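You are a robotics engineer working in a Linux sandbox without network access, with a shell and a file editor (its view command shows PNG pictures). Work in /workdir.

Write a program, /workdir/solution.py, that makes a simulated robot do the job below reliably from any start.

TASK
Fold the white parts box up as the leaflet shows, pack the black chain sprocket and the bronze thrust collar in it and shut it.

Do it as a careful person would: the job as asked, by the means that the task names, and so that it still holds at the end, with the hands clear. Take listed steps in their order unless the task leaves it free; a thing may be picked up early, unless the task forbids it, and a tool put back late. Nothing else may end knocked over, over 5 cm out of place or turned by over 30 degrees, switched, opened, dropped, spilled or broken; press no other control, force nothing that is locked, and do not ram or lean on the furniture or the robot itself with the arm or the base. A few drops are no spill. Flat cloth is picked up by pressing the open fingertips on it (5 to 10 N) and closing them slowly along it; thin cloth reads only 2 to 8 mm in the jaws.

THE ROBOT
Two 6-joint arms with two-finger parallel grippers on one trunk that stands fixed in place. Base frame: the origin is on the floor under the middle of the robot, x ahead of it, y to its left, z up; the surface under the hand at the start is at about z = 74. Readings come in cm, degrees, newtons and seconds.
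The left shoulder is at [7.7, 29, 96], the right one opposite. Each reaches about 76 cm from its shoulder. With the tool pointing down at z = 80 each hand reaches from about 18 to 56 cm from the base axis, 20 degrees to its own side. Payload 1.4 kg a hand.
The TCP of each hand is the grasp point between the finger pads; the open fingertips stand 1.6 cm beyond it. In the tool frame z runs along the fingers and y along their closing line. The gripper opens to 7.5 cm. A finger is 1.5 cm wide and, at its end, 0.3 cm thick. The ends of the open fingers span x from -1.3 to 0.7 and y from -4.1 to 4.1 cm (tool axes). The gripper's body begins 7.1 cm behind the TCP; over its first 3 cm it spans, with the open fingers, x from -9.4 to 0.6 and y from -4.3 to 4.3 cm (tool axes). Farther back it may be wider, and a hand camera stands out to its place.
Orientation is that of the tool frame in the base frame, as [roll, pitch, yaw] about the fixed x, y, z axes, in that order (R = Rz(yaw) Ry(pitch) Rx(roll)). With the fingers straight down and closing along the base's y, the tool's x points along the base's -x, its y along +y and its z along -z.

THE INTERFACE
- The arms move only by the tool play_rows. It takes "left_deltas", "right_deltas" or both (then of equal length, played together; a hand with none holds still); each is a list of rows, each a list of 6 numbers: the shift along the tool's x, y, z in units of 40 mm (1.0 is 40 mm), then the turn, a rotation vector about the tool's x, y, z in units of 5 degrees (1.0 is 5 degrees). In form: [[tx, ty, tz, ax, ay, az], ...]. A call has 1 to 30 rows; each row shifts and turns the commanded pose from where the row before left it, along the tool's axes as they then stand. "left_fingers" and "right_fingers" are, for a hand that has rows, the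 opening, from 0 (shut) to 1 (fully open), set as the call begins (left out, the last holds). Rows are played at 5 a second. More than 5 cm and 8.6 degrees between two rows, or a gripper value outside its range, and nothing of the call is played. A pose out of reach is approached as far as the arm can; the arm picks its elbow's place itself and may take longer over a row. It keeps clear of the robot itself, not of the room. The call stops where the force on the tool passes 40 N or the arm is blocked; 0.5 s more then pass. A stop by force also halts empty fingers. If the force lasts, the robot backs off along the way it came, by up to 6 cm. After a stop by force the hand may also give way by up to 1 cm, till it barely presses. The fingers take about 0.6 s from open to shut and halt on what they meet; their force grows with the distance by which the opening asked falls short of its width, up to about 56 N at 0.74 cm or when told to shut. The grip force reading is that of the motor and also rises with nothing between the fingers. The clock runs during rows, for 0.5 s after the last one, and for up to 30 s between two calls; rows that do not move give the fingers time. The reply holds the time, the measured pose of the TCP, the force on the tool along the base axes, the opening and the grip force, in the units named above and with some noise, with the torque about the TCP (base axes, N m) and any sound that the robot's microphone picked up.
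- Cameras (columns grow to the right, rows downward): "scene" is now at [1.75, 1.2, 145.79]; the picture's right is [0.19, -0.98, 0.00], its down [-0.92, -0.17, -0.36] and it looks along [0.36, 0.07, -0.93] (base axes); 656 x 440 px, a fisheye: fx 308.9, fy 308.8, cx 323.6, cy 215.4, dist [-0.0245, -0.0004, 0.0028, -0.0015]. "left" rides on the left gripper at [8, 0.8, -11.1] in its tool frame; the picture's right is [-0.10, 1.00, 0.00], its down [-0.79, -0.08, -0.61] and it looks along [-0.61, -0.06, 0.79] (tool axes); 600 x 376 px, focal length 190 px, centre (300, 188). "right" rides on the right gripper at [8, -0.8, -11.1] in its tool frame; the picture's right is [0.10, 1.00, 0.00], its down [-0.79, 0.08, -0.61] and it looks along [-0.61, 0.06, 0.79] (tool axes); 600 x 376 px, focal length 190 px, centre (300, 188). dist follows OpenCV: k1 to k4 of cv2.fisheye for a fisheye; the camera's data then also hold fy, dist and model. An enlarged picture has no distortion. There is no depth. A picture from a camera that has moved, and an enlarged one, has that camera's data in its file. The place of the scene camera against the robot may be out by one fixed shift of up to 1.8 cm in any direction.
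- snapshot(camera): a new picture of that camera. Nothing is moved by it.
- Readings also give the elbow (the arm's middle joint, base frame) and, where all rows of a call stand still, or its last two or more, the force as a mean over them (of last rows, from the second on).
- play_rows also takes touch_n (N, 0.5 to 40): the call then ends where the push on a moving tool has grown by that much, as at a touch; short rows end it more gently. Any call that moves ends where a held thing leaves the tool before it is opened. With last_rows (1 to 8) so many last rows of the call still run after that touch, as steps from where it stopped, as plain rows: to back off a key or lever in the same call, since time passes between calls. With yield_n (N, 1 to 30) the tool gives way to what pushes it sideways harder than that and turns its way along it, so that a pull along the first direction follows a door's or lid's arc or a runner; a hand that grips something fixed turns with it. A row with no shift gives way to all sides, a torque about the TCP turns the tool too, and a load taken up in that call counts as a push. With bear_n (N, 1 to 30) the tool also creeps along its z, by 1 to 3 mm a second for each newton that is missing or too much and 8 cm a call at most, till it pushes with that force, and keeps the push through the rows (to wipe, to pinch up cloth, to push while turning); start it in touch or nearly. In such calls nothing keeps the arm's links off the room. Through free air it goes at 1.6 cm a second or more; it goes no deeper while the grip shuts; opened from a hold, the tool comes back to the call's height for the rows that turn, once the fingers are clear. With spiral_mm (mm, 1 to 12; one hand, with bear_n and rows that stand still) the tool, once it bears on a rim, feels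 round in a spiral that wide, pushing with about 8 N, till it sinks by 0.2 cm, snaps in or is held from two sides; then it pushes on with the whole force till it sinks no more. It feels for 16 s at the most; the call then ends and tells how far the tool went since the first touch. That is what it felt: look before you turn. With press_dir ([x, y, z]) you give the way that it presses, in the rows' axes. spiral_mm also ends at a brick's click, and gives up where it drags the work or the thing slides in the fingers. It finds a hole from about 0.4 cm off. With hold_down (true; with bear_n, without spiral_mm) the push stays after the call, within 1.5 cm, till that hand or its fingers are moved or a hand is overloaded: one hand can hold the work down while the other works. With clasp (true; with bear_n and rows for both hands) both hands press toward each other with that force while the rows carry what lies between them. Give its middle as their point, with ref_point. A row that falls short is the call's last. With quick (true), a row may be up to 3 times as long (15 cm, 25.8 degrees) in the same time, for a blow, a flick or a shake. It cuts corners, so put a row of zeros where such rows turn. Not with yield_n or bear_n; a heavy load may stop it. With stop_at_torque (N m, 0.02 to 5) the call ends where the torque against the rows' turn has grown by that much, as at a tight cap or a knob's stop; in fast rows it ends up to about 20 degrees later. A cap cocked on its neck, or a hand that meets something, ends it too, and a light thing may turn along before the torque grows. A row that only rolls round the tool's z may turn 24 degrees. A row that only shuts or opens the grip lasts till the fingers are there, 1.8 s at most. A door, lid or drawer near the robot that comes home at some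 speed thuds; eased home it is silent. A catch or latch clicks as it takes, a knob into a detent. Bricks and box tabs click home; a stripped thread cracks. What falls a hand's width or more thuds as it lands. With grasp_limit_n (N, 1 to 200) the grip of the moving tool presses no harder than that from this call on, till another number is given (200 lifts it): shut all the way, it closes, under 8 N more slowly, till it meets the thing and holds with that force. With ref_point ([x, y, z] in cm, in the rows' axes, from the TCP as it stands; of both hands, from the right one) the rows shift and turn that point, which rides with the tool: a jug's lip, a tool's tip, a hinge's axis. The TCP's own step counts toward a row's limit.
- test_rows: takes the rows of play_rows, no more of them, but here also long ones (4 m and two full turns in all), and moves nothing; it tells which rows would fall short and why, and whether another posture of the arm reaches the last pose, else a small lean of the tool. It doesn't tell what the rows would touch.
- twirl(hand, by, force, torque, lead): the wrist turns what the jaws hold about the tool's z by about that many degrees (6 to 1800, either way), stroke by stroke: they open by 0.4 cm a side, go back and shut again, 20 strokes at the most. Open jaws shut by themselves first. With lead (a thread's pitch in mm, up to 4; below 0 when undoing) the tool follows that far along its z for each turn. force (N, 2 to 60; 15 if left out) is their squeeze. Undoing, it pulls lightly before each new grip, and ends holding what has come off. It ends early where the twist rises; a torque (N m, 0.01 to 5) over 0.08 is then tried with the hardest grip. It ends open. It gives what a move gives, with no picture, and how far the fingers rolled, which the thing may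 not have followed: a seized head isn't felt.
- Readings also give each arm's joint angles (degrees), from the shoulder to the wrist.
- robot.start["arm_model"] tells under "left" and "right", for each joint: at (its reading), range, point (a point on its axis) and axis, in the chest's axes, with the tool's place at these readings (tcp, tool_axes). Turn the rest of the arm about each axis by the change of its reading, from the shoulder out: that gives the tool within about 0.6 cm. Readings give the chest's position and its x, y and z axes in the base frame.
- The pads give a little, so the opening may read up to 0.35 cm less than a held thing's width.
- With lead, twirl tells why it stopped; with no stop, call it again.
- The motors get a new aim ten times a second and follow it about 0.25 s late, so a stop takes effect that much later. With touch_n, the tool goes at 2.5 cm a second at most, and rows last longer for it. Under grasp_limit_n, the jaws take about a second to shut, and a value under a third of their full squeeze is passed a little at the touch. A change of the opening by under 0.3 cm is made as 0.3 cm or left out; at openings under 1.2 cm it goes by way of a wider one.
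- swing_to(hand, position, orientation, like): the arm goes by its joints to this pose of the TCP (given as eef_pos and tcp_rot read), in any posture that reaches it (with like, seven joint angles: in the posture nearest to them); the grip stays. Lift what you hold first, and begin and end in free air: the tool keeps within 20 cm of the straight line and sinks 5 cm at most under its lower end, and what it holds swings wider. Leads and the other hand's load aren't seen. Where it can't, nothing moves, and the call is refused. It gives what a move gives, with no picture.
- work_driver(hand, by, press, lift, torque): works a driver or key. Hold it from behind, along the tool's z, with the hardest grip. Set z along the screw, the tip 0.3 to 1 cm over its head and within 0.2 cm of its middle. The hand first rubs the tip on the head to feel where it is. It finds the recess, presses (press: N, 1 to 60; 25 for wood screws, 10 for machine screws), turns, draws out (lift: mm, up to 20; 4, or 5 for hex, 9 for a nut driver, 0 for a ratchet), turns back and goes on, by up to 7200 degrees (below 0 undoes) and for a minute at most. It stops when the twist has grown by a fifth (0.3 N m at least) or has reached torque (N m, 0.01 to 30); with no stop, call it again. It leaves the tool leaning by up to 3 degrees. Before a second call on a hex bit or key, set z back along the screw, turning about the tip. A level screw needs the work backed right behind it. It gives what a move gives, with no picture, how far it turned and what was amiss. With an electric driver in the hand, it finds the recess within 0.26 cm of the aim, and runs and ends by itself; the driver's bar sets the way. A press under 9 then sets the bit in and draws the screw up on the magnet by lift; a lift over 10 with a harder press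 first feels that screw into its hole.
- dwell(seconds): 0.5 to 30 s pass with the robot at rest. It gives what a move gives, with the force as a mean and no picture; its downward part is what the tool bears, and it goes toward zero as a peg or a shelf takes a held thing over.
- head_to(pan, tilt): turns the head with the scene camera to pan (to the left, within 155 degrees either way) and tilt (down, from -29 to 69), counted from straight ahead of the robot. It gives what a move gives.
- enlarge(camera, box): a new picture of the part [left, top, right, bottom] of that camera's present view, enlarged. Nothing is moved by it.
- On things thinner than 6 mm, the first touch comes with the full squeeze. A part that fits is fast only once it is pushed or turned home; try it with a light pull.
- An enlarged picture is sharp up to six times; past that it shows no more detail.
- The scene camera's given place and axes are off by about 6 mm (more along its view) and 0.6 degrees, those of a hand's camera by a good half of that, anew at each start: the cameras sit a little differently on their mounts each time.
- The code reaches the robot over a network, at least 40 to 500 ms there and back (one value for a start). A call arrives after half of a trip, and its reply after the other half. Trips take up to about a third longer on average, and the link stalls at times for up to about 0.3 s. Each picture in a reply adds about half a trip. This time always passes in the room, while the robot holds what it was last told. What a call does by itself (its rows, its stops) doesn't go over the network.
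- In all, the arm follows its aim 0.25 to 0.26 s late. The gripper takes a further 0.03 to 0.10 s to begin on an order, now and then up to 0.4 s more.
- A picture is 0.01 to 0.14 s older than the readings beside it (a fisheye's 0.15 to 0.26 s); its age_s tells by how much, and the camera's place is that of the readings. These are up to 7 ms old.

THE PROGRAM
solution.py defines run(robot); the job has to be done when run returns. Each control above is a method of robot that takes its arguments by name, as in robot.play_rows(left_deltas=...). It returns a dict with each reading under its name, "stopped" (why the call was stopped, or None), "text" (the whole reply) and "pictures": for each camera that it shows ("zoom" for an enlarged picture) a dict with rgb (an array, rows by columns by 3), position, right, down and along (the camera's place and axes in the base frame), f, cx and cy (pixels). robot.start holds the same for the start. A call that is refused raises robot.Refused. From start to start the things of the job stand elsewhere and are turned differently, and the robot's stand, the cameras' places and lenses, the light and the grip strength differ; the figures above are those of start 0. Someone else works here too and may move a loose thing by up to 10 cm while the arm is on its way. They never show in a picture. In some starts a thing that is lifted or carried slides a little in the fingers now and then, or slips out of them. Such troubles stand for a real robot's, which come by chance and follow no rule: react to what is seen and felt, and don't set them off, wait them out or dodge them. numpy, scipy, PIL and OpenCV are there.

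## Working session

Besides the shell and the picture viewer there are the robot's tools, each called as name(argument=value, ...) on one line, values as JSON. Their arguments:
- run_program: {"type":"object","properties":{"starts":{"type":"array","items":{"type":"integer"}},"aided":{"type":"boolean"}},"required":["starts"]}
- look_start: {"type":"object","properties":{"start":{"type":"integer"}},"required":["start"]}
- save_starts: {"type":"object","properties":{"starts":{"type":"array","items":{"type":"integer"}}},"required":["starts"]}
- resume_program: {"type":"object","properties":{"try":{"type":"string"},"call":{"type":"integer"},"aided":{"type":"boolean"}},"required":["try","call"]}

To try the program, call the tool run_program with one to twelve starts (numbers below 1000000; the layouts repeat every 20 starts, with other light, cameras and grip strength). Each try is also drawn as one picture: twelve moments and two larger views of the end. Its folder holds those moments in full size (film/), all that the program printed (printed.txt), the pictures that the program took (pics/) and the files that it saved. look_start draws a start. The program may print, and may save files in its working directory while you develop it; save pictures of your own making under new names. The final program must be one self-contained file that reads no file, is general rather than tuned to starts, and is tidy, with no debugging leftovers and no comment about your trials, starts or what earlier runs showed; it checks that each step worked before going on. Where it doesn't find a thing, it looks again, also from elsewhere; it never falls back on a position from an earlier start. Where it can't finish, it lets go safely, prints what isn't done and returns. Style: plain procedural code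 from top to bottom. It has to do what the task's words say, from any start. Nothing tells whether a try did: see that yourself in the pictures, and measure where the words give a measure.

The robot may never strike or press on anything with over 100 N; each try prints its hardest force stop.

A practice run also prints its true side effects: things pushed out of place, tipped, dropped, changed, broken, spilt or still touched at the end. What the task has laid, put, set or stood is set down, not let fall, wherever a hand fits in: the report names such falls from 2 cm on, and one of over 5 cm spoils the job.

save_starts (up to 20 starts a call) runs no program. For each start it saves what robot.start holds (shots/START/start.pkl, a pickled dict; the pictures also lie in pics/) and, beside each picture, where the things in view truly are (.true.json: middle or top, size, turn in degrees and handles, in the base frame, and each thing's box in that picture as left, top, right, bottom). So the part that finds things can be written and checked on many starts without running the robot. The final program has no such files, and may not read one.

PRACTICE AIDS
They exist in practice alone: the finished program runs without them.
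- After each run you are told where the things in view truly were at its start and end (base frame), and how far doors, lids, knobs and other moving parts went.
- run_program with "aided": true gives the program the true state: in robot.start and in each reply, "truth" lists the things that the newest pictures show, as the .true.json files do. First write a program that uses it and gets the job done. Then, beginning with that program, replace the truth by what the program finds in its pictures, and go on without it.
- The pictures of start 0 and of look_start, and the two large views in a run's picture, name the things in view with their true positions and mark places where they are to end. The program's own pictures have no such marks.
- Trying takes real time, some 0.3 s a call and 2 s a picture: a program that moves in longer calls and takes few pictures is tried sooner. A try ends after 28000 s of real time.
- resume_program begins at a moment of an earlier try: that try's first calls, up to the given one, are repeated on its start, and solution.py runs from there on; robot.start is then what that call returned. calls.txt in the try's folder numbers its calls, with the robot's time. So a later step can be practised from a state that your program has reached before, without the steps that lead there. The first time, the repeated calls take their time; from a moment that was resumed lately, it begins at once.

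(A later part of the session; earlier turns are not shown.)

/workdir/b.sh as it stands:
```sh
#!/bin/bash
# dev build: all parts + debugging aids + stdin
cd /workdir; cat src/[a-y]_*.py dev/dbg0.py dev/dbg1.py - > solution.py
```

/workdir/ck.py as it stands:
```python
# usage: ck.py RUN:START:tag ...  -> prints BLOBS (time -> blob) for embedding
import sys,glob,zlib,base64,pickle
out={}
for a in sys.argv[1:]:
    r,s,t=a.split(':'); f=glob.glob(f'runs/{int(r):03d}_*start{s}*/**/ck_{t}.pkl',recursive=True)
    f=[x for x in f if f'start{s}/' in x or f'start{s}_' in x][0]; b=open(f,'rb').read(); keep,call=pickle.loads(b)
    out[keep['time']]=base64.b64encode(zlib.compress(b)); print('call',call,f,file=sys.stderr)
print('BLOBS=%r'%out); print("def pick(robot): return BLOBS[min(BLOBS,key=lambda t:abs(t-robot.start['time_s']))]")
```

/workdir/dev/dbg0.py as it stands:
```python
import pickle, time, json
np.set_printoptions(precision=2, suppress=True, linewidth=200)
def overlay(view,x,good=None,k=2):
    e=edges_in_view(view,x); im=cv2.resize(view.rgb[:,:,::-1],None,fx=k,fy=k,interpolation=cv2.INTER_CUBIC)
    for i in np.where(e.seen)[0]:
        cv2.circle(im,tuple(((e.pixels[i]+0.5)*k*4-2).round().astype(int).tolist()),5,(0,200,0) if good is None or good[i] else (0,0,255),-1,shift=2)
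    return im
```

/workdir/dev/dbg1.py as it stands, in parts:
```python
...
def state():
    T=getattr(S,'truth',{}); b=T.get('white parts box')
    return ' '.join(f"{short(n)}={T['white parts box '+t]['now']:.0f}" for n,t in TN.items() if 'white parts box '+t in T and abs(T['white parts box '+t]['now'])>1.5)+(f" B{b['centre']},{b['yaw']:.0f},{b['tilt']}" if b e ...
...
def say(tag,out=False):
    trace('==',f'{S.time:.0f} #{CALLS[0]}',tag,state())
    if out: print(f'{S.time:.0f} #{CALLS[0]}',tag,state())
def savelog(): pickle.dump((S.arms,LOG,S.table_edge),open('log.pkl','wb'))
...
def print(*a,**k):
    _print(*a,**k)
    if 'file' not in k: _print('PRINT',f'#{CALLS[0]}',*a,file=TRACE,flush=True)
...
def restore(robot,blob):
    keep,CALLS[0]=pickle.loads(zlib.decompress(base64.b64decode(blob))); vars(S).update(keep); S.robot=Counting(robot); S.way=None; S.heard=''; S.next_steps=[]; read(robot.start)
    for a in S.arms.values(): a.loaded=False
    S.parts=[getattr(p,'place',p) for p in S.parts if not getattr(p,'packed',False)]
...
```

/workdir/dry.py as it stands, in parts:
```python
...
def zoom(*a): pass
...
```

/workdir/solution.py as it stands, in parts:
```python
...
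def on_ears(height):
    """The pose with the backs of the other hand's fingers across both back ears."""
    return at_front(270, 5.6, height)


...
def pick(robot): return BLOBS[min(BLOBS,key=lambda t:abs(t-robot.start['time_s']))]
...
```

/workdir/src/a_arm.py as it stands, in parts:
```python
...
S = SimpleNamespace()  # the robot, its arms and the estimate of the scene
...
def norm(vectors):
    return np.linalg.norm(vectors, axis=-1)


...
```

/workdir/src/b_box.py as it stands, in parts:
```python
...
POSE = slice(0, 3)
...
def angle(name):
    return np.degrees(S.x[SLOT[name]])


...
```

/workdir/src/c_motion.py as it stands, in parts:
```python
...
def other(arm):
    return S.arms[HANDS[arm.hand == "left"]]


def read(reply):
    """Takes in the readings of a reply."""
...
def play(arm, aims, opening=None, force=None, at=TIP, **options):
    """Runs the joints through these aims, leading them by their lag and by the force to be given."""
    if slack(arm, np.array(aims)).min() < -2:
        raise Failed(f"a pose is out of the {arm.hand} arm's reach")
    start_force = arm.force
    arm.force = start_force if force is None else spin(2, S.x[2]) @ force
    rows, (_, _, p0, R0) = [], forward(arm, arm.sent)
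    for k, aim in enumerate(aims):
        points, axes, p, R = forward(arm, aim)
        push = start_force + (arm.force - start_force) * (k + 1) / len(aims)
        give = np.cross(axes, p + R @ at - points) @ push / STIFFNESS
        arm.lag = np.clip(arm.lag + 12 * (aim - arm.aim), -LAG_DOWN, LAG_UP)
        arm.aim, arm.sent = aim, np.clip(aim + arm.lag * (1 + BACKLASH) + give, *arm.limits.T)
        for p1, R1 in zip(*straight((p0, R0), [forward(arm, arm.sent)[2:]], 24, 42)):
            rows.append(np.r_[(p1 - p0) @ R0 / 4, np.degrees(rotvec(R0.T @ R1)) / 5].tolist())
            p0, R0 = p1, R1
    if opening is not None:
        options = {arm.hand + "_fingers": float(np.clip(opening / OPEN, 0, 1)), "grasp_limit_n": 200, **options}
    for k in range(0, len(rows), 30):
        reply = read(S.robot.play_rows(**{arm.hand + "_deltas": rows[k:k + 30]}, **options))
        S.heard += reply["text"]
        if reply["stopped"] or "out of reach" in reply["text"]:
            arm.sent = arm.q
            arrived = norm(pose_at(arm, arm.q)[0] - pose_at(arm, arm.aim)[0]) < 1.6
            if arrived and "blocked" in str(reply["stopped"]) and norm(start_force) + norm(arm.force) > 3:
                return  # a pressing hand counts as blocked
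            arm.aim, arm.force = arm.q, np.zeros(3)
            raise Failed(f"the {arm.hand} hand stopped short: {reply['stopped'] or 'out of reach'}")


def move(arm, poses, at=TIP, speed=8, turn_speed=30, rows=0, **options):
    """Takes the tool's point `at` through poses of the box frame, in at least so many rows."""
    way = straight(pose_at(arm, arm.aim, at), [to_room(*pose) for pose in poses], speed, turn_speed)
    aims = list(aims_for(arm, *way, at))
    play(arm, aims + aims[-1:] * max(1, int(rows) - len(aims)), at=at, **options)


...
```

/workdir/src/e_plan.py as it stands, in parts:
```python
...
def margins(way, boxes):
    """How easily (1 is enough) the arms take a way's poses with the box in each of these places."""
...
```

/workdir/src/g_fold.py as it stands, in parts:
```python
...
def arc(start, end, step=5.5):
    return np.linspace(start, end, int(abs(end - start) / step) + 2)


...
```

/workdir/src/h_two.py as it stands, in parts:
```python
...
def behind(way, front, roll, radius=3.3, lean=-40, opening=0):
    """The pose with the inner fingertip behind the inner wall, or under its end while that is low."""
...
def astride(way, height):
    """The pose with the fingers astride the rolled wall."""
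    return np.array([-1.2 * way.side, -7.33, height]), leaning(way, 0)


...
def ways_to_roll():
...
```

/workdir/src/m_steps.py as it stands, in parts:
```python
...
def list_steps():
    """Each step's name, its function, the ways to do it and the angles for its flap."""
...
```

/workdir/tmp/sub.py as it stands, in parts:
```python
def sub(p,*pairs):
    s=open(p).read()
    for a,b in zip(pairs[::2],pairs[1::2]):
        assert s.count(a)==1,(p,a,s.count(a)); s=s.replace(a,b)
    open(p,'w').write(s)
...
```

```bash
cd /workdir && python3 - <<'E'
import sys; sys.path.insert(0,'tmp')
from sub import *
sub('src/c_motion.py','''        if reply["stopped"] or "out of reach" in reply["text"]:
''','''        if "left the tool" in str(reply["stopped"]) and not arm.loaded:  # card that bends away between the fingers
            return play(arm, aims[np.argmin(norm(np.array(aims) - arm.q)):], at=at, **options)
        if reply["stopped"] or "out of reach" in reply["text"]:
''')
E
cat > tmp/run_r3.py <<'E'
PATH=((45,3.3,-40,5,0),(70,3.3,-40,5.6,1.5),(95,3.3,-35,5.4,3),(103,2.3,-35,3.9,4),(110,1.5,-32,3.0,7),(130,1.5,-28,2.8,14),(140,1.7,-24,2.7,16),(140,1.7,-24,2.7,16),(150,2.3,-16,2.4,14),(160,3,-9,2.1,12),(170,3.8,-2,1.6,10))
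def roll_front(ways):
    way = ways[np.argmax([margins(w,S.x[None,POSE])[0] for w in ways])]
    arm, holder = way.arm, other(way.arm)
    front, roll = angle("front"), angle("top") + angle("inner")
    point, R = behind(way, front, roll)
    move(arm, [(point + [0, -4, 5], R)], opening=0, rows=6)
    move(arm, [(point + [0, -2.5, 0.3], R), (point, R)], speed=6)
    states = [(x, roll + (x - front) / 5) for x in arc(front, 70, 12)]
    move(arm, [behind(way, *state) for state in states], speed=5)
    for opening in (2.5, 5):
        move(arm, [behind(way, *states[-1], opening=opening)], opening=opening)
    S.heard=''
    for *state,press in PATH:
        move(arm, [behind(way, 90, *state)], opening=state[3], speed=3, force=[0, 0, -press], grasp_limit_n=15, rows=4)
    move(arm, [astride(way, 1.6)], opening=0, rows=6, force=[0, 0, -8], grasp_limit_n=15)
    move(arm, [astride(way, 1.6)], opening=0, rows=6, force=[0, 0, -8], grasp_limit_n=40)
    move(arm, [astride(way, 1.5)], force=[0, 0, 0], rows=2)
    move(arm, [astride(way, 1.5)], opening=3, rows=3)
    move(arm, [astride(way, 8.5)])
    move(holder, [on_ears(5.6)], force=[0,0,0], rows=2)
    move(holder, [on_ears(9.5)])
def run(robot):
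    def body():
        restore(robot,pick(robot)); steps=list_steps(); S.next_steps=[s[2] for s in steps[8:] if s[2]]
        roll_front(ways_to_roll())
    try: body()
    except Failed as e: print('FAILED',e)
    say('end',True); savelog()
E
(python3 ck.py 50:14:held; cat tmp/run_r3.py) | ./b.sh
```

```text
call 250 runs/050_start14/ck_held.pkl
```

resume_program(try="050_start14", call=250, aided=true)

```text
start 14: the program ran to its end; ended at 571 s after 27 calls; force stops 0; side effects: order box front is still touched; order box inner is still touched; picture: runs/051_start14/film.png
truly, at the start (base frame, cm): white parts box middle [32.9, 12.2, 74.1], turned -37.0 degrees; black chain sprocket middle [24.3, -14.6, 74.8], turned -173.0 degrees; white parts box inside top [33.0, 12.3, 74.3], turned -37.0 degrees; bronze thrust collar middle [48.2, -5.2, 74.8], turned 149.0 degrees; white parts box back wall middle [39.1, 20.5, 74.1], turned to -0.0 degrees (shut 90.0, open 0.0); white parts box left back ear middle [30.8, 26.7, 74.1], turned to 0.0 degrees (shut 90.0, open 0.0); white parts box lid middle [45.1, 28.4, 74.1], turned to 0.0 degrees (shut 90.0, open 0.0); white parts box right back ear middle [47.3, 14.1, 74.1], turned to 0.0 degrees (shut 90.0, open 0.0); white parts box left side middle [24.5, 18.5, 74.1], turned to -0.0 degrees (shut 90.0, open 0.0); white parts box left lid wing middle [37.9, 34.3, 74.1], turned to 0.0 degrees (shut 90.0, open 0.0); white parts box right front ear middle [34.9, -2.3, 74.1], turned to -0.0 degrees (shut 90.0, open 0.0); white parts box right side middle [41.2, 5.9, 74.1], turned to -0.0 degrees (shut 90.0, open 0.0); white parts box right lid wing middle [52.7, 23.0, 74.1], turned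 to 0.0 degrees (shut 90.0, open 0.0); white parts box inner wall middle [22.8, -1.0, 74.1], turned to -0.0 degrees (shut 90.0, open 0.0); white parts box wall top middle [24.7, 1.4, 74.1], turned to -0.0 degrees (shut 90.0, open 0.0); white parts box front wall middle [26.6, 3.9, 74.1], turned to -0.0 degrees (shut 90.0, open 0.0)
truly, at the end (base frame, cm): white parts box middle [36.1, -1.4, 78.8], turned -8.0 degrees; black chain sprocket middle [30.2, -32.1, 74.8], turned 137.0 degrees; white parts box inside top [36.1, -1.2, 78.9], turned -8.0 degrees; bronze thrust collar middle [51.1, -24.2, 74.8], turned 122.0 degrees; white parts box inner wall middle [35.4, -6.3, 83.7], turned to 108.9 degrees (shut 90.0, open 0.0); white parts box front wall middle [35.2, -8.1, 83.4], turned to 88.9 degrees (shut 90.0, open 0.0); white parts box wall top middle [35.3, -7.2, 86.2], turned to 44.7 degrees (shut 90.0, open 0.0); white parts box right front ear middle [40.0, -8.4, 83.4], turned to 89.5 degrees (shut 90.0, open 0.0); white parts box left front ear middle [30.4, -7.1, 83.4], turned to 89.5 degrees (shut 90.0, open 0.0); white parts box left back ear middle [32.4, 7.7, 79.7], turned to 76.6 degrees (shut 90.0, open 0.0); white parts box right back ear middle [42.3, 6.7, 79.6], turned to 69.3 degrees (shut 90.0, open 0.0); white parts box back wall middle [37.5, 8.7, 76.5], turned to 3.9 degrees (shut 90.0, open 0.0); white parts box right side middle [43.9, -1.8, 81.5], turned to 87.2 degrees (shut 90.0, open 0.0); white parts box left side middle [28.5, 0.4, 81.5], turned to 87.2 degrees (shut 90.0, open 0.0); white parts box lid middle [38.8, 18.4, 75.3], turned to 4.0 degrees (shut 90.0, open 0.0); white parts box left lid wing middle [29.7, 20.0, 75.3],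 turned to 1.4 degrees (shut 90.0, open 0.0)
truly, parts that move: white parts box back wall turns from 90 (shut) to 0 (open) degrees: -0 at the start, -0.1 to 13.6 on the way, 3.9 at the end; white parts box left back ear turns from 90 (shut) to 0 (open) degrees: 0 at the start, 0 to 88.7 on the way, 76.6 at the end; white parts box lid turns from 90 (shut) to 0 (open) degrees: 0 at the start, 0 to 9.7 on the way, 4 at the end; white parts box right back ear turns from 90 (shut) to 0 (open) degrees: 0 at the start, 0 to 86.5 on the way, 69.3 at the end; white parts box left side turns from 90 (shut) to 0 (open) degrees: -0 at the start, -0 to 89.5 on the way, 87.2 at the end; white parts box left lid wing turns from 90 (shut) to 0 (open) degrees: 0 at the start, 0 to 1.4 on the way, 1.4 at the end; white parts box right front ear turns from 90 (shut) to 0 (open) degrees: -0 at the start, -0 to 93.5 on the way, 89.5 at the end; white parts box right side turns from 90 (shut) to 0 (open) degrees: -0 at the start, -0 to 87.8 on the way, 87.2 at the end
571 #277 end front=89 top=45 inner=109 back=4 lid=4 s-=87 e--=90 e-+=77 s+=87 e+-=90 e++=69 B[36.1, -1.4, 78.8],-8,14
```

```bash
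cd /workdir; cut -c1-200 runs/051_start14/trace.txt
```

```text
  >> taken
#251 roll_front:5 r [  1.2 -22.4   5.2] d [-0.1 -0.2 -0.1] F [-4.  0.  2.] op 0.00 g 35  inner=19 s-=89 e--=85 e-+=86 s+=85 e+-=86 e++=84 B[36.1, 0.5, 74.1],-10,0
#252 roll_front:6 r [  1.2 -18.4   0.2] d [-0.4 -0.3 -0.1] F [ 1. -3.  3.] op 0.00 g 35  inner=18 s-=90 e--=85 e-+=86 s+=84 e+-=86 e++=84 B[36.1, 0.5, 74.1],-10,0
#253 roll_front:8 r [ 1.2 -9.3  9.1] d [-0.3 -0.4 -0.2] F [-4. -3.  1.] op 0.00 g 35  front=65 top=8 inner=32 s-=89 e--=88 e-+=87 s+=84 e+-=86 e++=85 B[36.1, 0.5, 74.1],-10,0
#254 roll_front:10 r [  1.2 -10.2   8.3] d [-0.1 -0.2 -0. ] F [-0. -1.  2.] op 2.49 g 0  front=68 top=7 inner=30 s-=90 e--=88 e-+=87 s+=84 e+-=86 e++=85 B[36.1, 0.5, 74.1],-10,0
#255 roll_front:10 r [  1.2 -11.2   7.5] d [-0.  -0.1  0. ] F [ 1. -1.  3.] op 4.99 g 0  front=69 top=6 inner=29 s-=90 e--=88 e-+=87 s+=84 e+-=86 e++=85 B[36.1, 0.5, 74.1],-10,0
#256 roll_front:13 r [ 1.2 -7.4  7. ] d [-0.5 -0.4 -0. ] F [-4. -5.  1.] op 4.98 g 0  front=90 top=8 inner=31 s-=90 e--=90 e-+=87 s+=84 e+-=90 e++=85 B[36.1, 0.5, 74.1],-10,0
#257 roll_front:13 r [ 1.2 -6.4  5.7] d [-0.4 -0.6  0. ] F [-4. -5.  6.] op 5.58 g 0  front=90 top=20 inner=46 s-=90 e--=90 e-+=88 s+=84 e+-=91 e++=86 B[36.1, 0.5, 74.1],-10,0
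#258 roll_front:13 r [ 1.2 -6.1  4.4] d [-0.5 -0.4 -0. ] F [-4. -4.  5.] op 5.29 g 0  front=90 top=46 inner=49 s-=90 e--=90 e-+=88 s+=84 e+-=94 e++=86 B[36.1, 0.5, 74.1],-10,0
  >> stopped in row 4 (right hand): the held thing left the tool; the commanded pose is now the measured one
#260 play:22 r [ 1.2 -6.5  4.6] d [-0.4 -0.2  0.2] F [3. 2. 2.] op 3.74 g 4  front=84 top=50 inner=53 s-=89 e--=89 e-+=89 s+=84 e+-=89 e++=86 B[36.1, 0.5, 74.1],-10,0
#260 roll_front:13 r [ 1.2 -6.5  4.6] d [-0.4 -0.2  0.2] F [3. 2. 2.] op 3.74 g 4  front=84 top=50 inner=53 s-=89 e--=89 e-+=89 s+=84 e+-=89 e++=86 B[36.1, 0.5, 74.1],-10,0
  >> stopped in row 4 (right hand): the held thing left the tool; the commanded pose is now the measured one
#262 play:22 r [ 1.2 -6.9  4.9] d [-0.4  0.  -0.2] F [-2.  1.  3.] op 2.97 g 5  front=85 top=47 inner=70 s-=89 e--=89 e-+=88 s+=84 e+-=89 e++=86 B[36.1, 0.5, 74.2],-10,0
#262 roll_front:13 r [ 1.2 -6.9  4.9] d [-0.4  0.  -0.2] F [-2.  1.  3.] op 2.97 g 5  front=85 top=47 inner=70 s-=89 e--=89 e-+=88 s+=84 e+-=89 e++=86 B[36.1, 0.5, 74.2],-10,0
  >> stopped in row 3 (right hand): the held thing left the tool; the commanded pose is now the measured one
#264 play:22 r [ 1.2 -7.1  4.5] d [-0.5 -0.4 -1.3] F [-2.  2.  8.] op 2.73 g 4  front=89 top=54 inner=100 s-=88 e--=90 e-+=87 s+=86 e+-=89 e++=86 B[36.1, 0.4, 74.1],-10,0
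#264 roll_front:13 r [ 1.2 -7.1  4.5] d [-0.5 -0.4 -1.3] F [-2.  2.  8.] op 2.73 g 4  front=89 top=54 inner=100 s-=88 e--=90 e-+=87 s+=86 e+-=89 e++=86 B[36.1, 0.4, 74.1],-10,0
#265 roll_front:13 r [ 1.2 -7.1  4.2] d [-1.6 -3.3 -3.7] F [-2. -1.  3.] op 2.68 g 1  front=89 top=52 inner=108 s-=87 e--=90 e-+=66 s+=87 e+-=90 e++=65 B[35.0, -3.2, 74.2],-11,0
#266 roll_front:13 r [ 1.2 -7.1  4.2] d [-1.6 -3.4 -3.7] F [-3. -1.  3.] op 2.68 g 1  front=89 top=52 inner=108 s-=87 e--=90 e-+=66 s+=87 e+-=90 e++=65 B[35.0, -3.3, 74.2],-11,0
#267 roll_front:13 r [ 1.2 -6.9  3.6] d [-1.5 -3.7 -3.3] F [-4. -3.  1.] op 2.42 g 1  front=89 top=52 inner=111 s-=87 e--=90 e-+=66 s+=87 e+-=90 e++=64 B[35.0, -3.3, 74.2],-11,0
#268 roll_front:13 r [ 1.2 -6.9  2.9] d [-1.1 -3.  -2.6] F [-3. -4.  2.] op 2.02 g 5  front=90 top=52 inner=115 s-=87 e--=90 e-+=69 s+=87 e+-=90 e++=69 B[35.4, -2.5, 74.1],-10,0
  >> stopped in row 4 (right hand): the held thing left the tool; the commanded pose is now the measured one
#270 play:22 r [ 1.2 -7.   2. ] d [-0.7 -2.  -1.6] F [-3. -4.  4.] op 1.60 g 2  front=90 top=53 inner=119 s-=88 e--=90 e-+=70 s+=88 e+-=90 e++=69 B[35.9, -1.5, 74.1],-10,0
#270 roll_front:13 r [ 1.2 -7.   2. ] d [-0.7 -2.  -1.6] F [-3. -4.  4.] op 1.60 g 2  front=90 top=53 inner=119 s-=88 e--=90 e-+=70 s+=88 e+-=90 e++=69 B[35.9, -1.5, 74.1],-10,0
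#271 roll_front:14 r [ 1.2 -7.3  1.6] d [-0.8 -1.5 -1.2] F [-4. -5.  3.] op 0.93 g 20  front=90 top=58 inner=121 s-=88 e--=90 e-+=70 s+=88 e+-=90 e++=69 B[36.0, -1.0, 74.1],-10,0
#272 roll_front:15 r [ 1.2 -7.3  1.6] d [-0.8 -1.4 -1.2] F [-3. -4.  4.] op 0.90 g 36  front=90 top=59 inner=121 s-=88 e--=90 e-+=70 s+=88 e+-=90 e++=69 B[36.0, -1.0, 74.2],-10,0
#273 roll_front:16 r [ 1.2 -7.3  1.5] d [-0.6 -1.  -1.1] F [-2. -3.  0.] op 0.89 g 36  front=90 top=59 inner=120 s-=88 e--=90 e-+=70 s+=88 e+-=90 e++=69 B[36.2, -0.6, 74.2],-10,0
#274 roll_front:17 r [ 1.2 -7.3  1.5] d [-0.5 -0.7 -1.1] F [-1. -1. -0.] op 2.98 g 0  front=89 top=48 inner=108 s-=87 e--=90 e-+=69 s+=87 e+-=90 e++=69 B[36.2, -1.2, 74.1],-10,0
#275 roll_front:18 r [ 1.2 -7.3  8.5] d [-0.2 -0.3 -0.8] F [-1. -1. -4.] op 3.00 g 1  front=89 top=45 inner=112 back=14 lid=10 s-=89 e--=90 e-+=77 s+=87 e+-=90 e++=69 B[36.1, -1.7, 78.1],-7,23
#276 roll_front:19 l [0.  5.6 5.6] d [-0.2 -0.6  0.1] F [ 3.  1. -2.] op 5.24 g 0  front=89 top=45 inner=111 back=13 lid=10 s-=89 e--=90 e-+=77 s+=87 e+-=90 e++=69 B[36.1, -1.7, 78.1],-7,23
#277 roll_front:20 l [0.  5.6 9.5] d [-0.2 -0.6  0.2] F [-0. -0. -3.] op 5.24 g 0  front=89 top=45 inner=109 back=4 lid=4 s-=87 e--=90 e-+=77 s+=87 e+-=90 e++=69 B[36.1, -1.4, 78.8],-8,14
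== 571 #277 end front=89 top=45 inner=109 back=4 lid=4 s-=87 e--=90 e-+=77 s+=87 e+-=90 e++=69 B[36.1, -1.4, 78.8],-8,14
PRINT #277 571 #277 end front=89 top=45 inner=109 back=4 lid=4 s-=87 e--=90 e-+=77 s+=87 e+-=90 e++=69 B[36.1, -1.4, 78.8],-8,14
```

```bash
cd /workdir && ls -d runs/04[0-2]*; grep -h "roll_front" runs/041_*/trace.txt | cut -c1-190 | head -40
```

```text
runs/040_start18
runs/041_start18
runs/042_start18
#252 roll_front:9 r [8.4 3.1 3.1] d [-0.2  0.3  0. ] F [1. 5. 2.] op 4.50 g 0  inner=18 s-=79 e--=85 e-+=84 s+=77 e+-=84 e++=84 B[35.5, 8.8, 74.2],176,0
#253 roll_front:10 r [8.4 3.1 3.1] d [-0.1  0.3 -0.1] F [2. 4. 8.] op 0.21 g 54  inner=18 s-=79 e--=85 e-+=84 s+=76 e+-=84 e++=84 B[35.6, 8.8, 74.1],176,0
#255 roll_front:14 l [ -1.2 -22.3   5.2] d [-0.1  0.2 -0.1] F [6. 3. 1.] op 0.00 g 40  inner=18 s-=79 e--=85 e-+=84 s+=76 e+-=84 e++=84 B[35.7, 8.8, 74.1],176,0
#256 roll_front:15 l [ -1.2 -18.3   0.2] d [-0.4 -0.4 -0. ] F [-3. -6.  1.] op 0.00 g 40  inner=18 s-=79 e--=85 e-+=84 s+=76 e+-=84 e++=84 B[35.7, 8.8, 74.1],176,0
#257 roll_front:17 l [-1.2 -9.5  7.9] d [-0.2 -0.2 -0.8] F [-4. -3. -1.] op 0.00 g 40  front=71 top=6 inner=25 s-=79 e--=85 e-+=84 s+=76 e+-=84 e++=84 B[35.8, 8.6, 74.1],175,0
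#258 roll_front:19 l [ -1.2 -10.3   7.2] d [-0.5 -0.1 -0.5] F [4. 1. 1.] op 2.19 g 0  front=72 top=5 inner=24 s-=78 e--=86 e-+=84 s+=76 e+-=84 e++=84 B[35.8, 8.6, 74.1],175,0
#259 roll_front:19 l [ -1.2 -11.1   6.5] d [-0.5 -0.2 -0.4] F [ 5. -0.  1.] op 4.39 g 0  front=72 top=5 inner=24 s-=78 e--=86 e-+=84 s+=76 e+-=84 e++=84 B[35.8, 8.6, 74.1],175,0
#260 roll_front:20 r [7.6 3.1 3.2] d [ 0.1  0.3 -0.1] F [4. 2. 6.] op 0.21 g 55  front=71 top=5 inner=24 s-=78 e--=86 e-+=84 s+=90 e+-=89 e++=84 B[35.8, 8.6, 74.2],175,0
#261 roll_front:25 l [-1.2 -8.1  6.3] d [-0.3 -0.8 -0.5] F [-5. -6. -1.] op 4.36 g 0  front=90 top=9 inner=25 s-=78 e--=91 e-+=84 s+=91 e+-=90 e++=84 B[35.9, 8.3, 74.1],174,0
#262 roll_front:25 l [-1.2 -7.1  5.9] d [-0.4 -1.6 -0.1] F [-3. -9.  5.] op 4.37 g 0  front=91 top=16 inner=33 s-=78 e--=93 e-+=84 s+=91 e+-=104 e++=84 B[35.9, 8.3, 74.1],174,0
#263 roll_front:25 l [-1.2 -6.6  5. ] d [-0.4 -1.8  0.8] F [  1. -10.  10.] op 4.37 g 0  front=91 top=31 inner=37 s-=78 e--=96 e-+=84 s+=91 e+-=112 e++=84 B[36.0, 8.3, 74.1],174,0
#264 roll_front:25 l [-1.2 -6.5  4.1] d [-0.4 -1.9  2. ] F [ 2. -9. 20.] op 4.36 g 0  front=91 top=34 inner=45 s-=79 e--=96 e-+=84 s+=91 e+-=115 e++=84 B[36.0, 8.3, 74.1],174,0
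#265 roll_front:25 l [-1.2 -6.8  3.5] d [-0.4 -1.6  2.8] F [ 3. -8. 22.] op 4.35 g 0  front=91 top=36 inner=54 s-=80 e--=96 e-+=84 s+=91 e+-=115 e++=84 B[36.0, 8.3, 74.1],174,0
#266 roll_front:25 l [-1.2 -6.3  3.5] d [-0.4 -1.4  2.9] F [ 3. -7. 21.] op 3.26 g 0  front=91 top=38 inner=54 s-=81 e--=96 e-+=84 s+=91 e+-=109 e++=84 B[36.0, 8.2, 74.1],174,0
#267 roll_front:25 l [-1.2 -6.5  2.6] d [-0.2 -0.7  3.4] F [-1. -2. 30.] op 2.62 g 0  front=91 top=42 inner=54 s-=82 e--=97 e-+=84 s+=91 e+-=106 e++=84 B[36.0, 8.2, 74.1],174,0
#268 roll_front:25 l [-1.2 -6.8  1.9] d [-0.  -0.2  3.6] F [-1. -1. 33.] op 2.10 g 0  front=91 top=43 inner=62 s-=83 e--=96 e-+=84 s+=91 e+-=104 e++=84 B[36.0, 8.2, 74.1],174,0
#269 roll_front:25 l [-1.2 -7.  -0.4] d [-0.3  0.5  3.2] F [ 1. -2. 30.] op 1.76 g 27  front=90 top=90 inner=73 s-=89 e--=90 e-+=84 s+=91 e+-=90 e++=84 B[36.0, 8.3, 74.1],174,0
#270 roll_front:27 l [-1.2 -7.3  1.4] d [-0.5  0.7  1.6] F [-0. -4. 14.] op 1.21 g 47  front=90 top=71 inner=102 s-=89 e--=90 e-+=84 s+=91 e+-=90 e++=84 B[36.0, 8.3, 74.1],174,0
#271 roll_front:30 l [-1.2 -7.3  2. ] d [-0.8  0.8  0.6] F [-0. -1. -1.] op 1.52 g 2  front=90 top=74 inner=96 s-=88 e--=90 e-+=84 s+=91 e+-=90 e++=84 B[36.0, 8.3, 74.1],174,0
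#272 roll_front:31 l [-1.2 -7.3  4. ] d [-0.6  0.7 -1. ] F [-1. -0. -6.] op 1.53 g 3  front=89 top=74 inner=95 s-=88 e--=90 e-+=84 s+=91 e+-=90 e++=84 B[36.0, 8.3, 74.2],174,0
#273 roll_front:32 l [-1.2 -7.3  4. ] d [-0.6  0.7 -0.9] F [-1. -2. -7.] op 1.27 g 12  front=90 top=72 inner=100 s-=88 e--=90 e-+=84 s+=91 e+-=90 e++=84 B[36.0, 8.3, 74.2],174,0
#274 roll_front:33 l [-1.2 -7.3  3.5] d [-0.8  0.8 -0.7] F [ 0.  0. 18.] op 1.30 g 13  front=90 top=72 inner=101 s-=88 e--=90 e-+=84 s+=91 e+-=90 e++=84 B[36.0, 8.3, 74.1],174,0
#275 roll_front:34 l [-1.2 -7.3  1.8] d [-0.8  0.6 -1.4] F [-0. -2. 17.] op 1.14 g 6  front=90 top=70 inner=108 s-=88 e--=90 e-+=84 s+=92 e+-=90 e++=84 B[36.0, 8.3, 74.1],174,0
#276 roll_front:27 l [-1.2 -7.3  1.4] d [-0.8  0.5 -0.9] F [ 1. -2. 12.] op 0.84 g 55  front=90 top=71 inner=109 s-=88 e--=90 e-+=84 s+=91 e+-=90 e++=84 B[36.0, 8.3, 74.1],174,0
#277 roll_front:30 l [-1.2 -7.3  2. ] d [-0.6  0.6 -0.5] F [ 1. -1. -2.] op 1.54 g 0  front=90 top=72 inner=107 s-=88 e--=90 e-+=84 s+=91 e+-=90 e++=84 B[36.0, 8.3, 74.1],174,0
#278 roll_front:31 l [-1.2 -7.3  4. ] d [-0.7  0.6 -0.3] F [ 0. -1. -2.] op 1.54 g 0  front=90 top=72 inner=107 s-=88 e--=90 e-+=84 s+=91 e+-=90 e++=84 B[36.0, 8.3, 74.1],174,0
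#279 roll_front:32 l [-1.2 -7.3  4. ] d [-0.6  0.4 -0.3] F [-0. -2. -0.] op 0.91 g 12  front=90 top=72 inner=108 s-=88 e--=90 e-+=84 s+=91 e+-=90 e++=84 B[36.0, 8.3, 74.2],174,0
#280 roll_front:33 l [-1.2 -7.3  3.5] d [-0.8  0.4 -1.2] F [-0. -1. 16.] op 0.96 g 13  front=90 top=80 inner=100 s-=89 e--=90 e-+=84 s+=91 e+-=90 e++=84 B[36.0, 8.3, 74.1],174,0
#281 roll_front:34 l [-1.2 -7.3  1.8] d [-0.9  0.4 -1.4] F [-0. -2. 18.] op 0.92 g 12  front=90 top=80 inner=100 s-=89 e--=90 e-+=84 s+=91 e+-=90 e++=84 B[36.0, 8.4, 74.1],175,0
#282 roll_front:27 l [-1.2 -7.3  1.4] d [-0.9  0.4 -0.9] F [-0. -2. 12.] op 0.84 g 55  front=90 top=80 inner=100 s-=89 e--=90 e-+=84 s+=91 e+-=90 e++=84 B[36.0, 8.4, 74.1],175,0
#285 roll_front:36 l [-1.2 -7.3  1.5] d [-0.7  0.3 -1. ] F [-3.  2. -2.] op 0.84 g 55  front=90 top=80 inner=100 s-=89 e--=90 e-+=84 s+=91 e+-=90 e++=84 B[36.0, 8.4, 74.1],175,0
#286 roll_front:37 l [-1.2 -7.3  1.5] d [ 0.1 -0.1 -0.9] F [-3.  1. -2.] op 3.04 g 0  front=90 top=80 inner=99 s-=89 e--=90 e-+=84 s+=91 e+-=90 e++=84 B[36.0, 8.4, 74.1],175,0
#287 roll_front:38 l [-1.2 -7.3  8.5] d [-0.1 -0.1 -0.4] F [-1.  1. -2.] op 3.04 g 0  front=90 top=80 inner=99 s-=89 e--=90 e-+=84 s+=91 e+-=90 e++=84 B[36.0, 8.4, 74.1],175,0
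#288 roll_front:39 r [7.6 3.1 3.2] d [-0.2  0.6 -0.3] F [-3. -3. -1.] op 3.51 g 0  front=90 top=80 inner=99 s-=89 e--=90 e-+=84 s+=91 e+-=90 e++=70 B[35.9, 8.3, 74.2],175,0
#289 roll_front:40 r [7.6 6.2 7.1] d [-0.3  0.   0.1] F [-1. -4. -2.] op 3.51 g 0  front=90 top=80 inner=99 s-=89 e--=90 e-+=84 s+=91 e+-=90 e++=70 B[35.9, 8.3, 74.2],175,0
== 625 #292 roll_front  front=90 top=80 inner=99 s-=89 e--=90 e-+=84 s+=91 e+-=90 e++=70 B[35.9, 8.3, 74.2],175,0
```

```bash
cd /workdir && python3 - <<'E'
s=open('tmp/run_r3.py').read()
s=s.replace(s.split('\n')[0],"PATH=((45,3.3,-40,5,0),(70,3.3,-40,5.6,1.5),(95,3.3,-35,6,3),(115,3.4,-28,5.8,4),(130,3.5,-20,5.2,5),(140,3.6,-14,4.6,5),(150,3.8,-8,3.8,5),(150,3.8,-8,2.7,6),(165,4.0,-2,1.9,8))")
s=s.replace('''    point, R = behind(way, front, roll)
''','''    for opening,h in ((4.6,5.2),(4.0,5.0),(3.4,4.8)):
        move(holder, [on_ears(h)], opening=opening, force=[0, 0, -12], rows=4)
    zoom((0,7,5),70)
    point, R = behind(way, front, roll)
''')
s=s.replace("opening=3, rows=3)\n","opening=3, rows=3); zoom((0,-7,5),70)\n")
open('tmp/run_r3.py','w').write(s)
E
(python3 ck.py 50:14:held; cat tmp/run_r3.py) | ./b.sh
```

```text
call 250 runs/050_start14/ck_held.pkl
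```

resume_program(try="050_start14", call=250, aided=true)

```text
start 14: the program ran to its end; ended at 570 s after 28 calls; force stops 0; side effects: order box front is still touched; order box inner is still touched; picture: runs/052_start14/film.png
truly, at the start (base frame, cm): white parts box middle [32.9, 12.2, 74.1], turned -37.0 degrees; black chain sprocket middle [24.3, -14.6, 74.8], turned -173.0 degrees; white parts box inside top [33.0, 12.3, 74.3], turned -37.0 degrees; bronze thrust collar middle [48.2, -5.2, 74.8], turned 149.0 degrees; white parts box back wall middle [39.1, 20.5, 74.1], turned to -0.0 degrees (shut 90.0, open 0.0); white parts box left back ear middle [30.8, 26.7, 74.1], turned to 0.0 degrees (shut 90.0, open 0.0); white parts box lid middle [45.1, 28.4, 74.1], turned to 0.0 degrees (shut 90.0, open 0.0); white parts box right back ear middle [47.3, 14.1, 74.1], turned to 0.0 degrees (shut 90.0, open 0.0); white parts box left side middle [24.5, 18.5, 74.1], turned to -0.0 degrees (shut 90.0, open 0.0); white parts box left lid wing middle [37.9, 34.3, 74.1], turned to 0.0 degrees (shut 90.0, open 0.0); white parts box right front ear middle [34.9, -2.3, 74.1], turned to -0.0 degrees (shut 90.0, open 0.0); white parts box right side middle [41.2, 5.9, 74.1], turned to -0.0 degrees (shut 90.0, open 0.0); white parts box right lid wing middle [52.7, 23.0, 74.1], turned to 0.0 degrees (shut 90.0, open 0.0); white parts box inner wall middle [22.8, -1.0, 74.1], turned to -0.0 degrees (shut 90.0, open 0.0); white parts box wall top middle [24.7, 1.4, 74.1], turned to -0.0 degrees (shut 90.0, open 0.0); white parts box front wall middle [26.6, 3.9, 74.1], turned to -0.0 degrees (shut 90.0, open 0.0)
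truly, at the end (base frame, cm): white parts box middle [35.6, -1.2, 77.1], turned -10.0 degrees; black chain sprocket middle [30.2, -32.1, 74.8], turned 137.0 degrees; white parts box inside top [35.7, -1.0, 77.2], turned -10.0 degrees; bronze thrust collar middle [51.1, -24.2, 74.8], turned 122.0 degrees; white parts box wall top middle [34.4, -7.5, 84.3], turned to 38.5 degrees (shut 90.0, open 0.0); white parts box inner wall middle [34.8, -5.8, 82.3], turned to 99.1 degrees (shut 90.0, open 0.0); white parts box front wall middle [34.3, -8.2, 81.4], turned to 86.1 degrees (shut 90.0, open 0.0); white parts box right front ear middle [39.2, -8.6, 81.4], turned to 89.3 degrees (shut 90.0, open 0.0); white parts box left front ear middle [29.7, -6.8, 81.4], turned to 89.3 degrees (shut 90.0, open 0.0); white parts box right back ear middle [42.0, 6.3, 78.2], turned to 75.0 degrees (shut 90.0, open 0.0); white parts box left back ear middle [32.3, 8.1, 78.2], turned to 74.2 degrees (shut 90.0, open 0.0); white parts box right side middle [43.3, -2.0, 79.8], turned to 88.0 degrees (shut 90.0, open 0.0); white parts box back wall middle [37.5, 8.9, 75.2], turned to 4.8 degrees (shut 90.0, open 0.0); white parts box left side middle [28.1, 0.8, 79.8], turned to 88.0 degrees (shut 90.0, open 0.0); white parts box lid middle [39.3, 18.6, 74.6], turned to 4.8 degrees (shut 90.0, open 0.0); white parts box left lid wing middle [30.2, 20.6, 74.5], turned to 0.1 degrees (shut 90.0, open 0.0)
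truly, parts that move: white parts box back wall turns from 90 (shut) to 0 (open) degrees: -0 at the start, -0.1 to 12.3 on the way, 4.8 at the end; white parts box left back ear turns from 90 (shut) to 0 (open) degrees: 0 at the start, 0 to 89.2 on the way, 74.2 at the end; white parts box lid turns from 90 (shut) to 0 (open) degrees: 0 at the start, 0 to 5.8 on the way, 4.8 at the end; white parts box right back ear turns from 90 (shut) to 0 (open) degrees: 0 at the start, 0 to 84 on the way, 75 at the end; white parts box left side turns from 90 (shut) to 0 (open) degrees: -0 at the start, -0 to 92 on the way, 88 at the end; white parts box left lid wing turns from 90 (shut) to 0 (open) degrees: 0 at the start, 0 to 0.1 on the way, 0.1 at the end; white parts box right front ear turns from 90 (shut) to 0 (open) degrees: -0 at the start, -0 to 92.1 on the way, 89.3 at the end; white parts box right side turns from 90 (shut) to 0 (open) degrees: -0 at the start, -0 to 88 on the way, 88 at the end
570 #278 end front=86 top=38 inner=99 back=5 lid=5 s-=88 e--=89 e-+=74 s+=88 e+-=89 e++=75 B[35.6, -1.2, 77.1],-10,12
```

```bash
cd /workdir; cut -c1-200 runs/052_start14/trace.txt
```

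```text
  >> taken
#251 roll_front:5 l [0.  5.6 5.2] d [-0.2 -0.2 -0.1] F [ 3.  2. 15.] op 4.51 g 0  inner=19 s-=92 e--=85 e-+=86 s+=87 e+-=86 e++=84 B[36.1, 0.5, 74.1],-10,0
#252 roll_front:5 l [0.  5.6 5. ] d [-0.3 -0.1 -0.1] F [ 2.  2. 18.] op 3.99 g 0  inner=19 s-=92 e--=85 e-+=86 s+=86 e+-=86 e++=83 B[36.1, 0.5, 74.1],-10,0
#253 roll_front:5 l [0.  5.6 4.8] d [-0.4 -0.1 -0. ] F [ 1.  2. 19.] op 3.38 g 0  inner=19 s-=92 e--=85 e-+=86 s+=76 e+-=86 e++=83 B[36.1, 0.5, 74.1],-10,0
#256 roll_front:8 r [  1.2 -22.4   5.2] d [-0.3 -0.1 -0.2] F [-4.  1.  2.] op 0.00 g 35  inner=19 s-=92 e--=85 e-+=86 s+=76 e+-=86 e++=83 B[36.1, 0.5, 74.1],-10,0
#257 roll_front:9 r [  1.2 -18.4   0.2] d [-0.4 -0.4  0. ] F [-0. -2.  4.] op 0.00 g 35  inner=18 s-=92 e--=85 e-+=86 s+=76 e+-=86 e++=83 B[36.1, 0.5, 74.1],-10,0
#258 roll_front:11 r [ 1.2 -9.3  9.1] d [-0.3 -0.4 -0.2] F [-4. -4.  2.] op 0.00 g 36  front=60 top=9 inner=40 s-=92 e--=89 e-+=89 s+=76 e+-=86 e++=83 B[36.1, 0.6, 74.2],-10,0
#259 roll_front:13 r [  1.2 -10.2   8.3] d [ 0.1 -0.5  0. ] F [ 1. -0.  3.] op 2.49 g 0  front=63 top=7 inner=35 s-=92 e--=89 e-+=89 s+=76 e+-=86 e++=83 B[36.0, 0.6, 74.2],-10,0
#260 roll_front:13 r [  1.2 -11.2   7.5] d [-0.1 -0.4 -0. ] F [ 1. -1.  2.] op 4.99 g 0  front=64 top=7 inner=35 s-=92 e--=89 e-+=89 s+=76 e+-=86 e++=83 B[36.0, 0.6, 74.1],-10,0
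#261 roll_front:16 r [ 1.2 -7.4  7. ] d [-0.5 -0.2  0.1] F [-3. -4.  3.] op 4.98 g 0  front=90 top=7 inner=34 s-=92 e--=90 e-+=89 s+=76 e+-=91 e++=83 B[36.0, 0.6, 74.1],-10,0
#262 roll_front:16 r [ 1.2 -6.4  5.7] d [-0.4 -0.3  0.3] F [-4. -5.  5.] op 5.58 g 0  front=90 top=13 inner=51 s-=92 e--=90 e-+=89 s+=76 e+-=92 e++=83 B[36.0, 0.6, 74.1],-10,0
#263 roll_front:16 r [ 1.2 -6.3  4.3] d [-0.3 -0.4  0.7] F [-3. -5.  7.] op 6.00 g 1  front=90 top=9 inner=75 s-=92 e--=90 e-+=89 s+=77 e+-=91 e++=83 B[36.1, 0.6, 74.1],-10,0
#264 roll_front:16 r [ 1.2 -6.5  3.4] d [-0.3 -0.2  1.3] F [-4. -7. 10.] op 5.71 g 0  front=91 top=10 inner=84 s-=92 e--=90 e-+=89 s+=78 e+-=91 e++=83 B[36.1, 0.6, 74.1],-10,0
#265 roll_front:16 r [ 1.2 -6.7  2.9] d [-0.3  0.4  1.6] F [-3. -6. 13.] op 5.12 g 0  front=91 top=10 inner=92 s-=92 e--=90 e-+=89 s+=79 e+-=91 e++=83 B[36.0, 0.6, 74.1],-10,0
#266 roll_front:16 r [ 1.2 -6.9  2.7] d [-0.4  0.6  1.7] F [-4. -5. 12.] op 4.60 g 1  front=91 top=12 inner=98 s-=92 e--=90 e-+=89 s+=80 e+-=91 e++=83 B[36.0, 0.6, 74.1],-9,0
  >> stopped in row 4 (right hand): the held thing left the tool; the commanded pose is now the measured one
#268 play:22 r [ 1.2 -6.9  2.4] d [-0.4  1.   1.2] F [-1. -1. 10.] op 3.84 g 1  front=90 top=15 inner=112 s-=91 e--=90 e-+=86 s+=83 e+-=91 e++=83 B[36.0, 0.6, 74.1],-9,0
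#268 roll_front:16 r [ 1.2 -6.9  2.4] d [-0.4  1.   1.2] F [-1. -1. 10.] op 3.84 g 1  front=90 top=15 inner=112 s-=91 e--=90 e-+=86 s+=83 e+-=91 e++=83 B[36.0, 0.6, 74.1],-9,0
#269 roll_front:16 r [ 1.2 -6.3  2.5] d [-0.4  0.3  0.9] F [-2. -2. 11.] op 3.19 g 9  front=90 top=18 inner=118 s-=91 e--=90 e-+=86 s+=84 e+-=90 e++=83 B[36.0, 0.5, 74.1],-9,0
#270 roll_front:16 r [ 1.2 -6.8  1.9] d [-0.4  0.5  1. ] F [-2. -1. 13.] op 2.70 g 11  front=90 top=27 inner=119 s-=91 e--=90 e-+=86 s+=85 e+-=90 e++=83 B[36.0, 0.5, 74.1],-9,0
#271 roll_front:17 r [ 1.2 -7.3  1.6] d [-0.4  0.4  0.6] F [-2. -2. 11.] op 1.29 g 10  front=90 top=48 inner=124 s-=91 e--=90 e-+=86 s+=87 e+-=90 e++=83 B[36.0, 0.5, 74.1],-9,0
#272 roll_front:18 r [ 1.2 -7.3  1.6] d [-0.4  0.1  0.4] F [-3. -2. 10.] op 0.82 g 39  front=90 top=58 inner=122 s-=91 e--=90 e-+=86 s+=88 e+-=90 e++=83 B[36.0, 0.5, 74.2],-9,0
#273 roll_front:19 r [ 1.2 -7.3  1.5] d [-0.4  0.2  0.6] F [-3. -3.  6.] op 0.82 g 39  front=90 top=58 inner=122 s-=91 e--=90 e-+=86 s+=88 e+-=90 e++=83 B[36.0, 0.5, 74.2],-9,0
#274 roll_front:20 r [ 1.2 -7.3  1.5] d [-0.1  0.5  0.4] F [-1. -0.  2.] op 3.04 g 1  front=89 top=45 inner=111 s-=91 e--=90 e-+=84 s+=88 e+-=90 e++=83 B[36.0, 0.3, 74.1],-9,0
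#276 roll_front:21 r [ 1.2 -7.3  8.5] d [-0.2 -0.  -0.7] F [-0.  0. -5.] op 2.98 g 2  front=87 top=39 inner=102 back=12 lid=5 s-=90 e--=89 e-+=77 s+=88 e+-=89 e++=78 B[35.6, -1.4, 76.9],-10,17
#277 roll_front:22 l [0.  5.6 5.6] d [-0.2 -0.2 -0.3] F [-1.  1. -3.] op 3.39 g 0  front=86 top=39 inner=100 back=7 lid=6 s-=88 e--=89 e-+=74 s+=88 e+-=89 e++=75 B[35.6, -1.3, 76.9],-10,14
#278 roll_front:23 l [0.  5.6 9.5] d [-0.2 -0.4 -0.2] F [-0. -0. -3.] op 3.39 g 0  front=86 top=38 inner=99 back=5 lid=5 s-=88 e--=89 e-+=74 s+=88 e+-=89 e++=75 B[35.6, -1.2, 77.1],-10,12
== 570 #278 end front=86 top=38 inner=99 back=5 lid=5 s-=88 e--=89 e-+=74 s+=88 e+-=89 e++=75 B[35.6, -1.2, 77.1],-10,12
PRINT #278 570 #278 end front=86 top=38 inner=99 back=5 lid=5 s-=88 e--=89 e-+=74 s+=88 e+-=89 e++=75 B[35.6, -1.2, 77.1],-10,12
```

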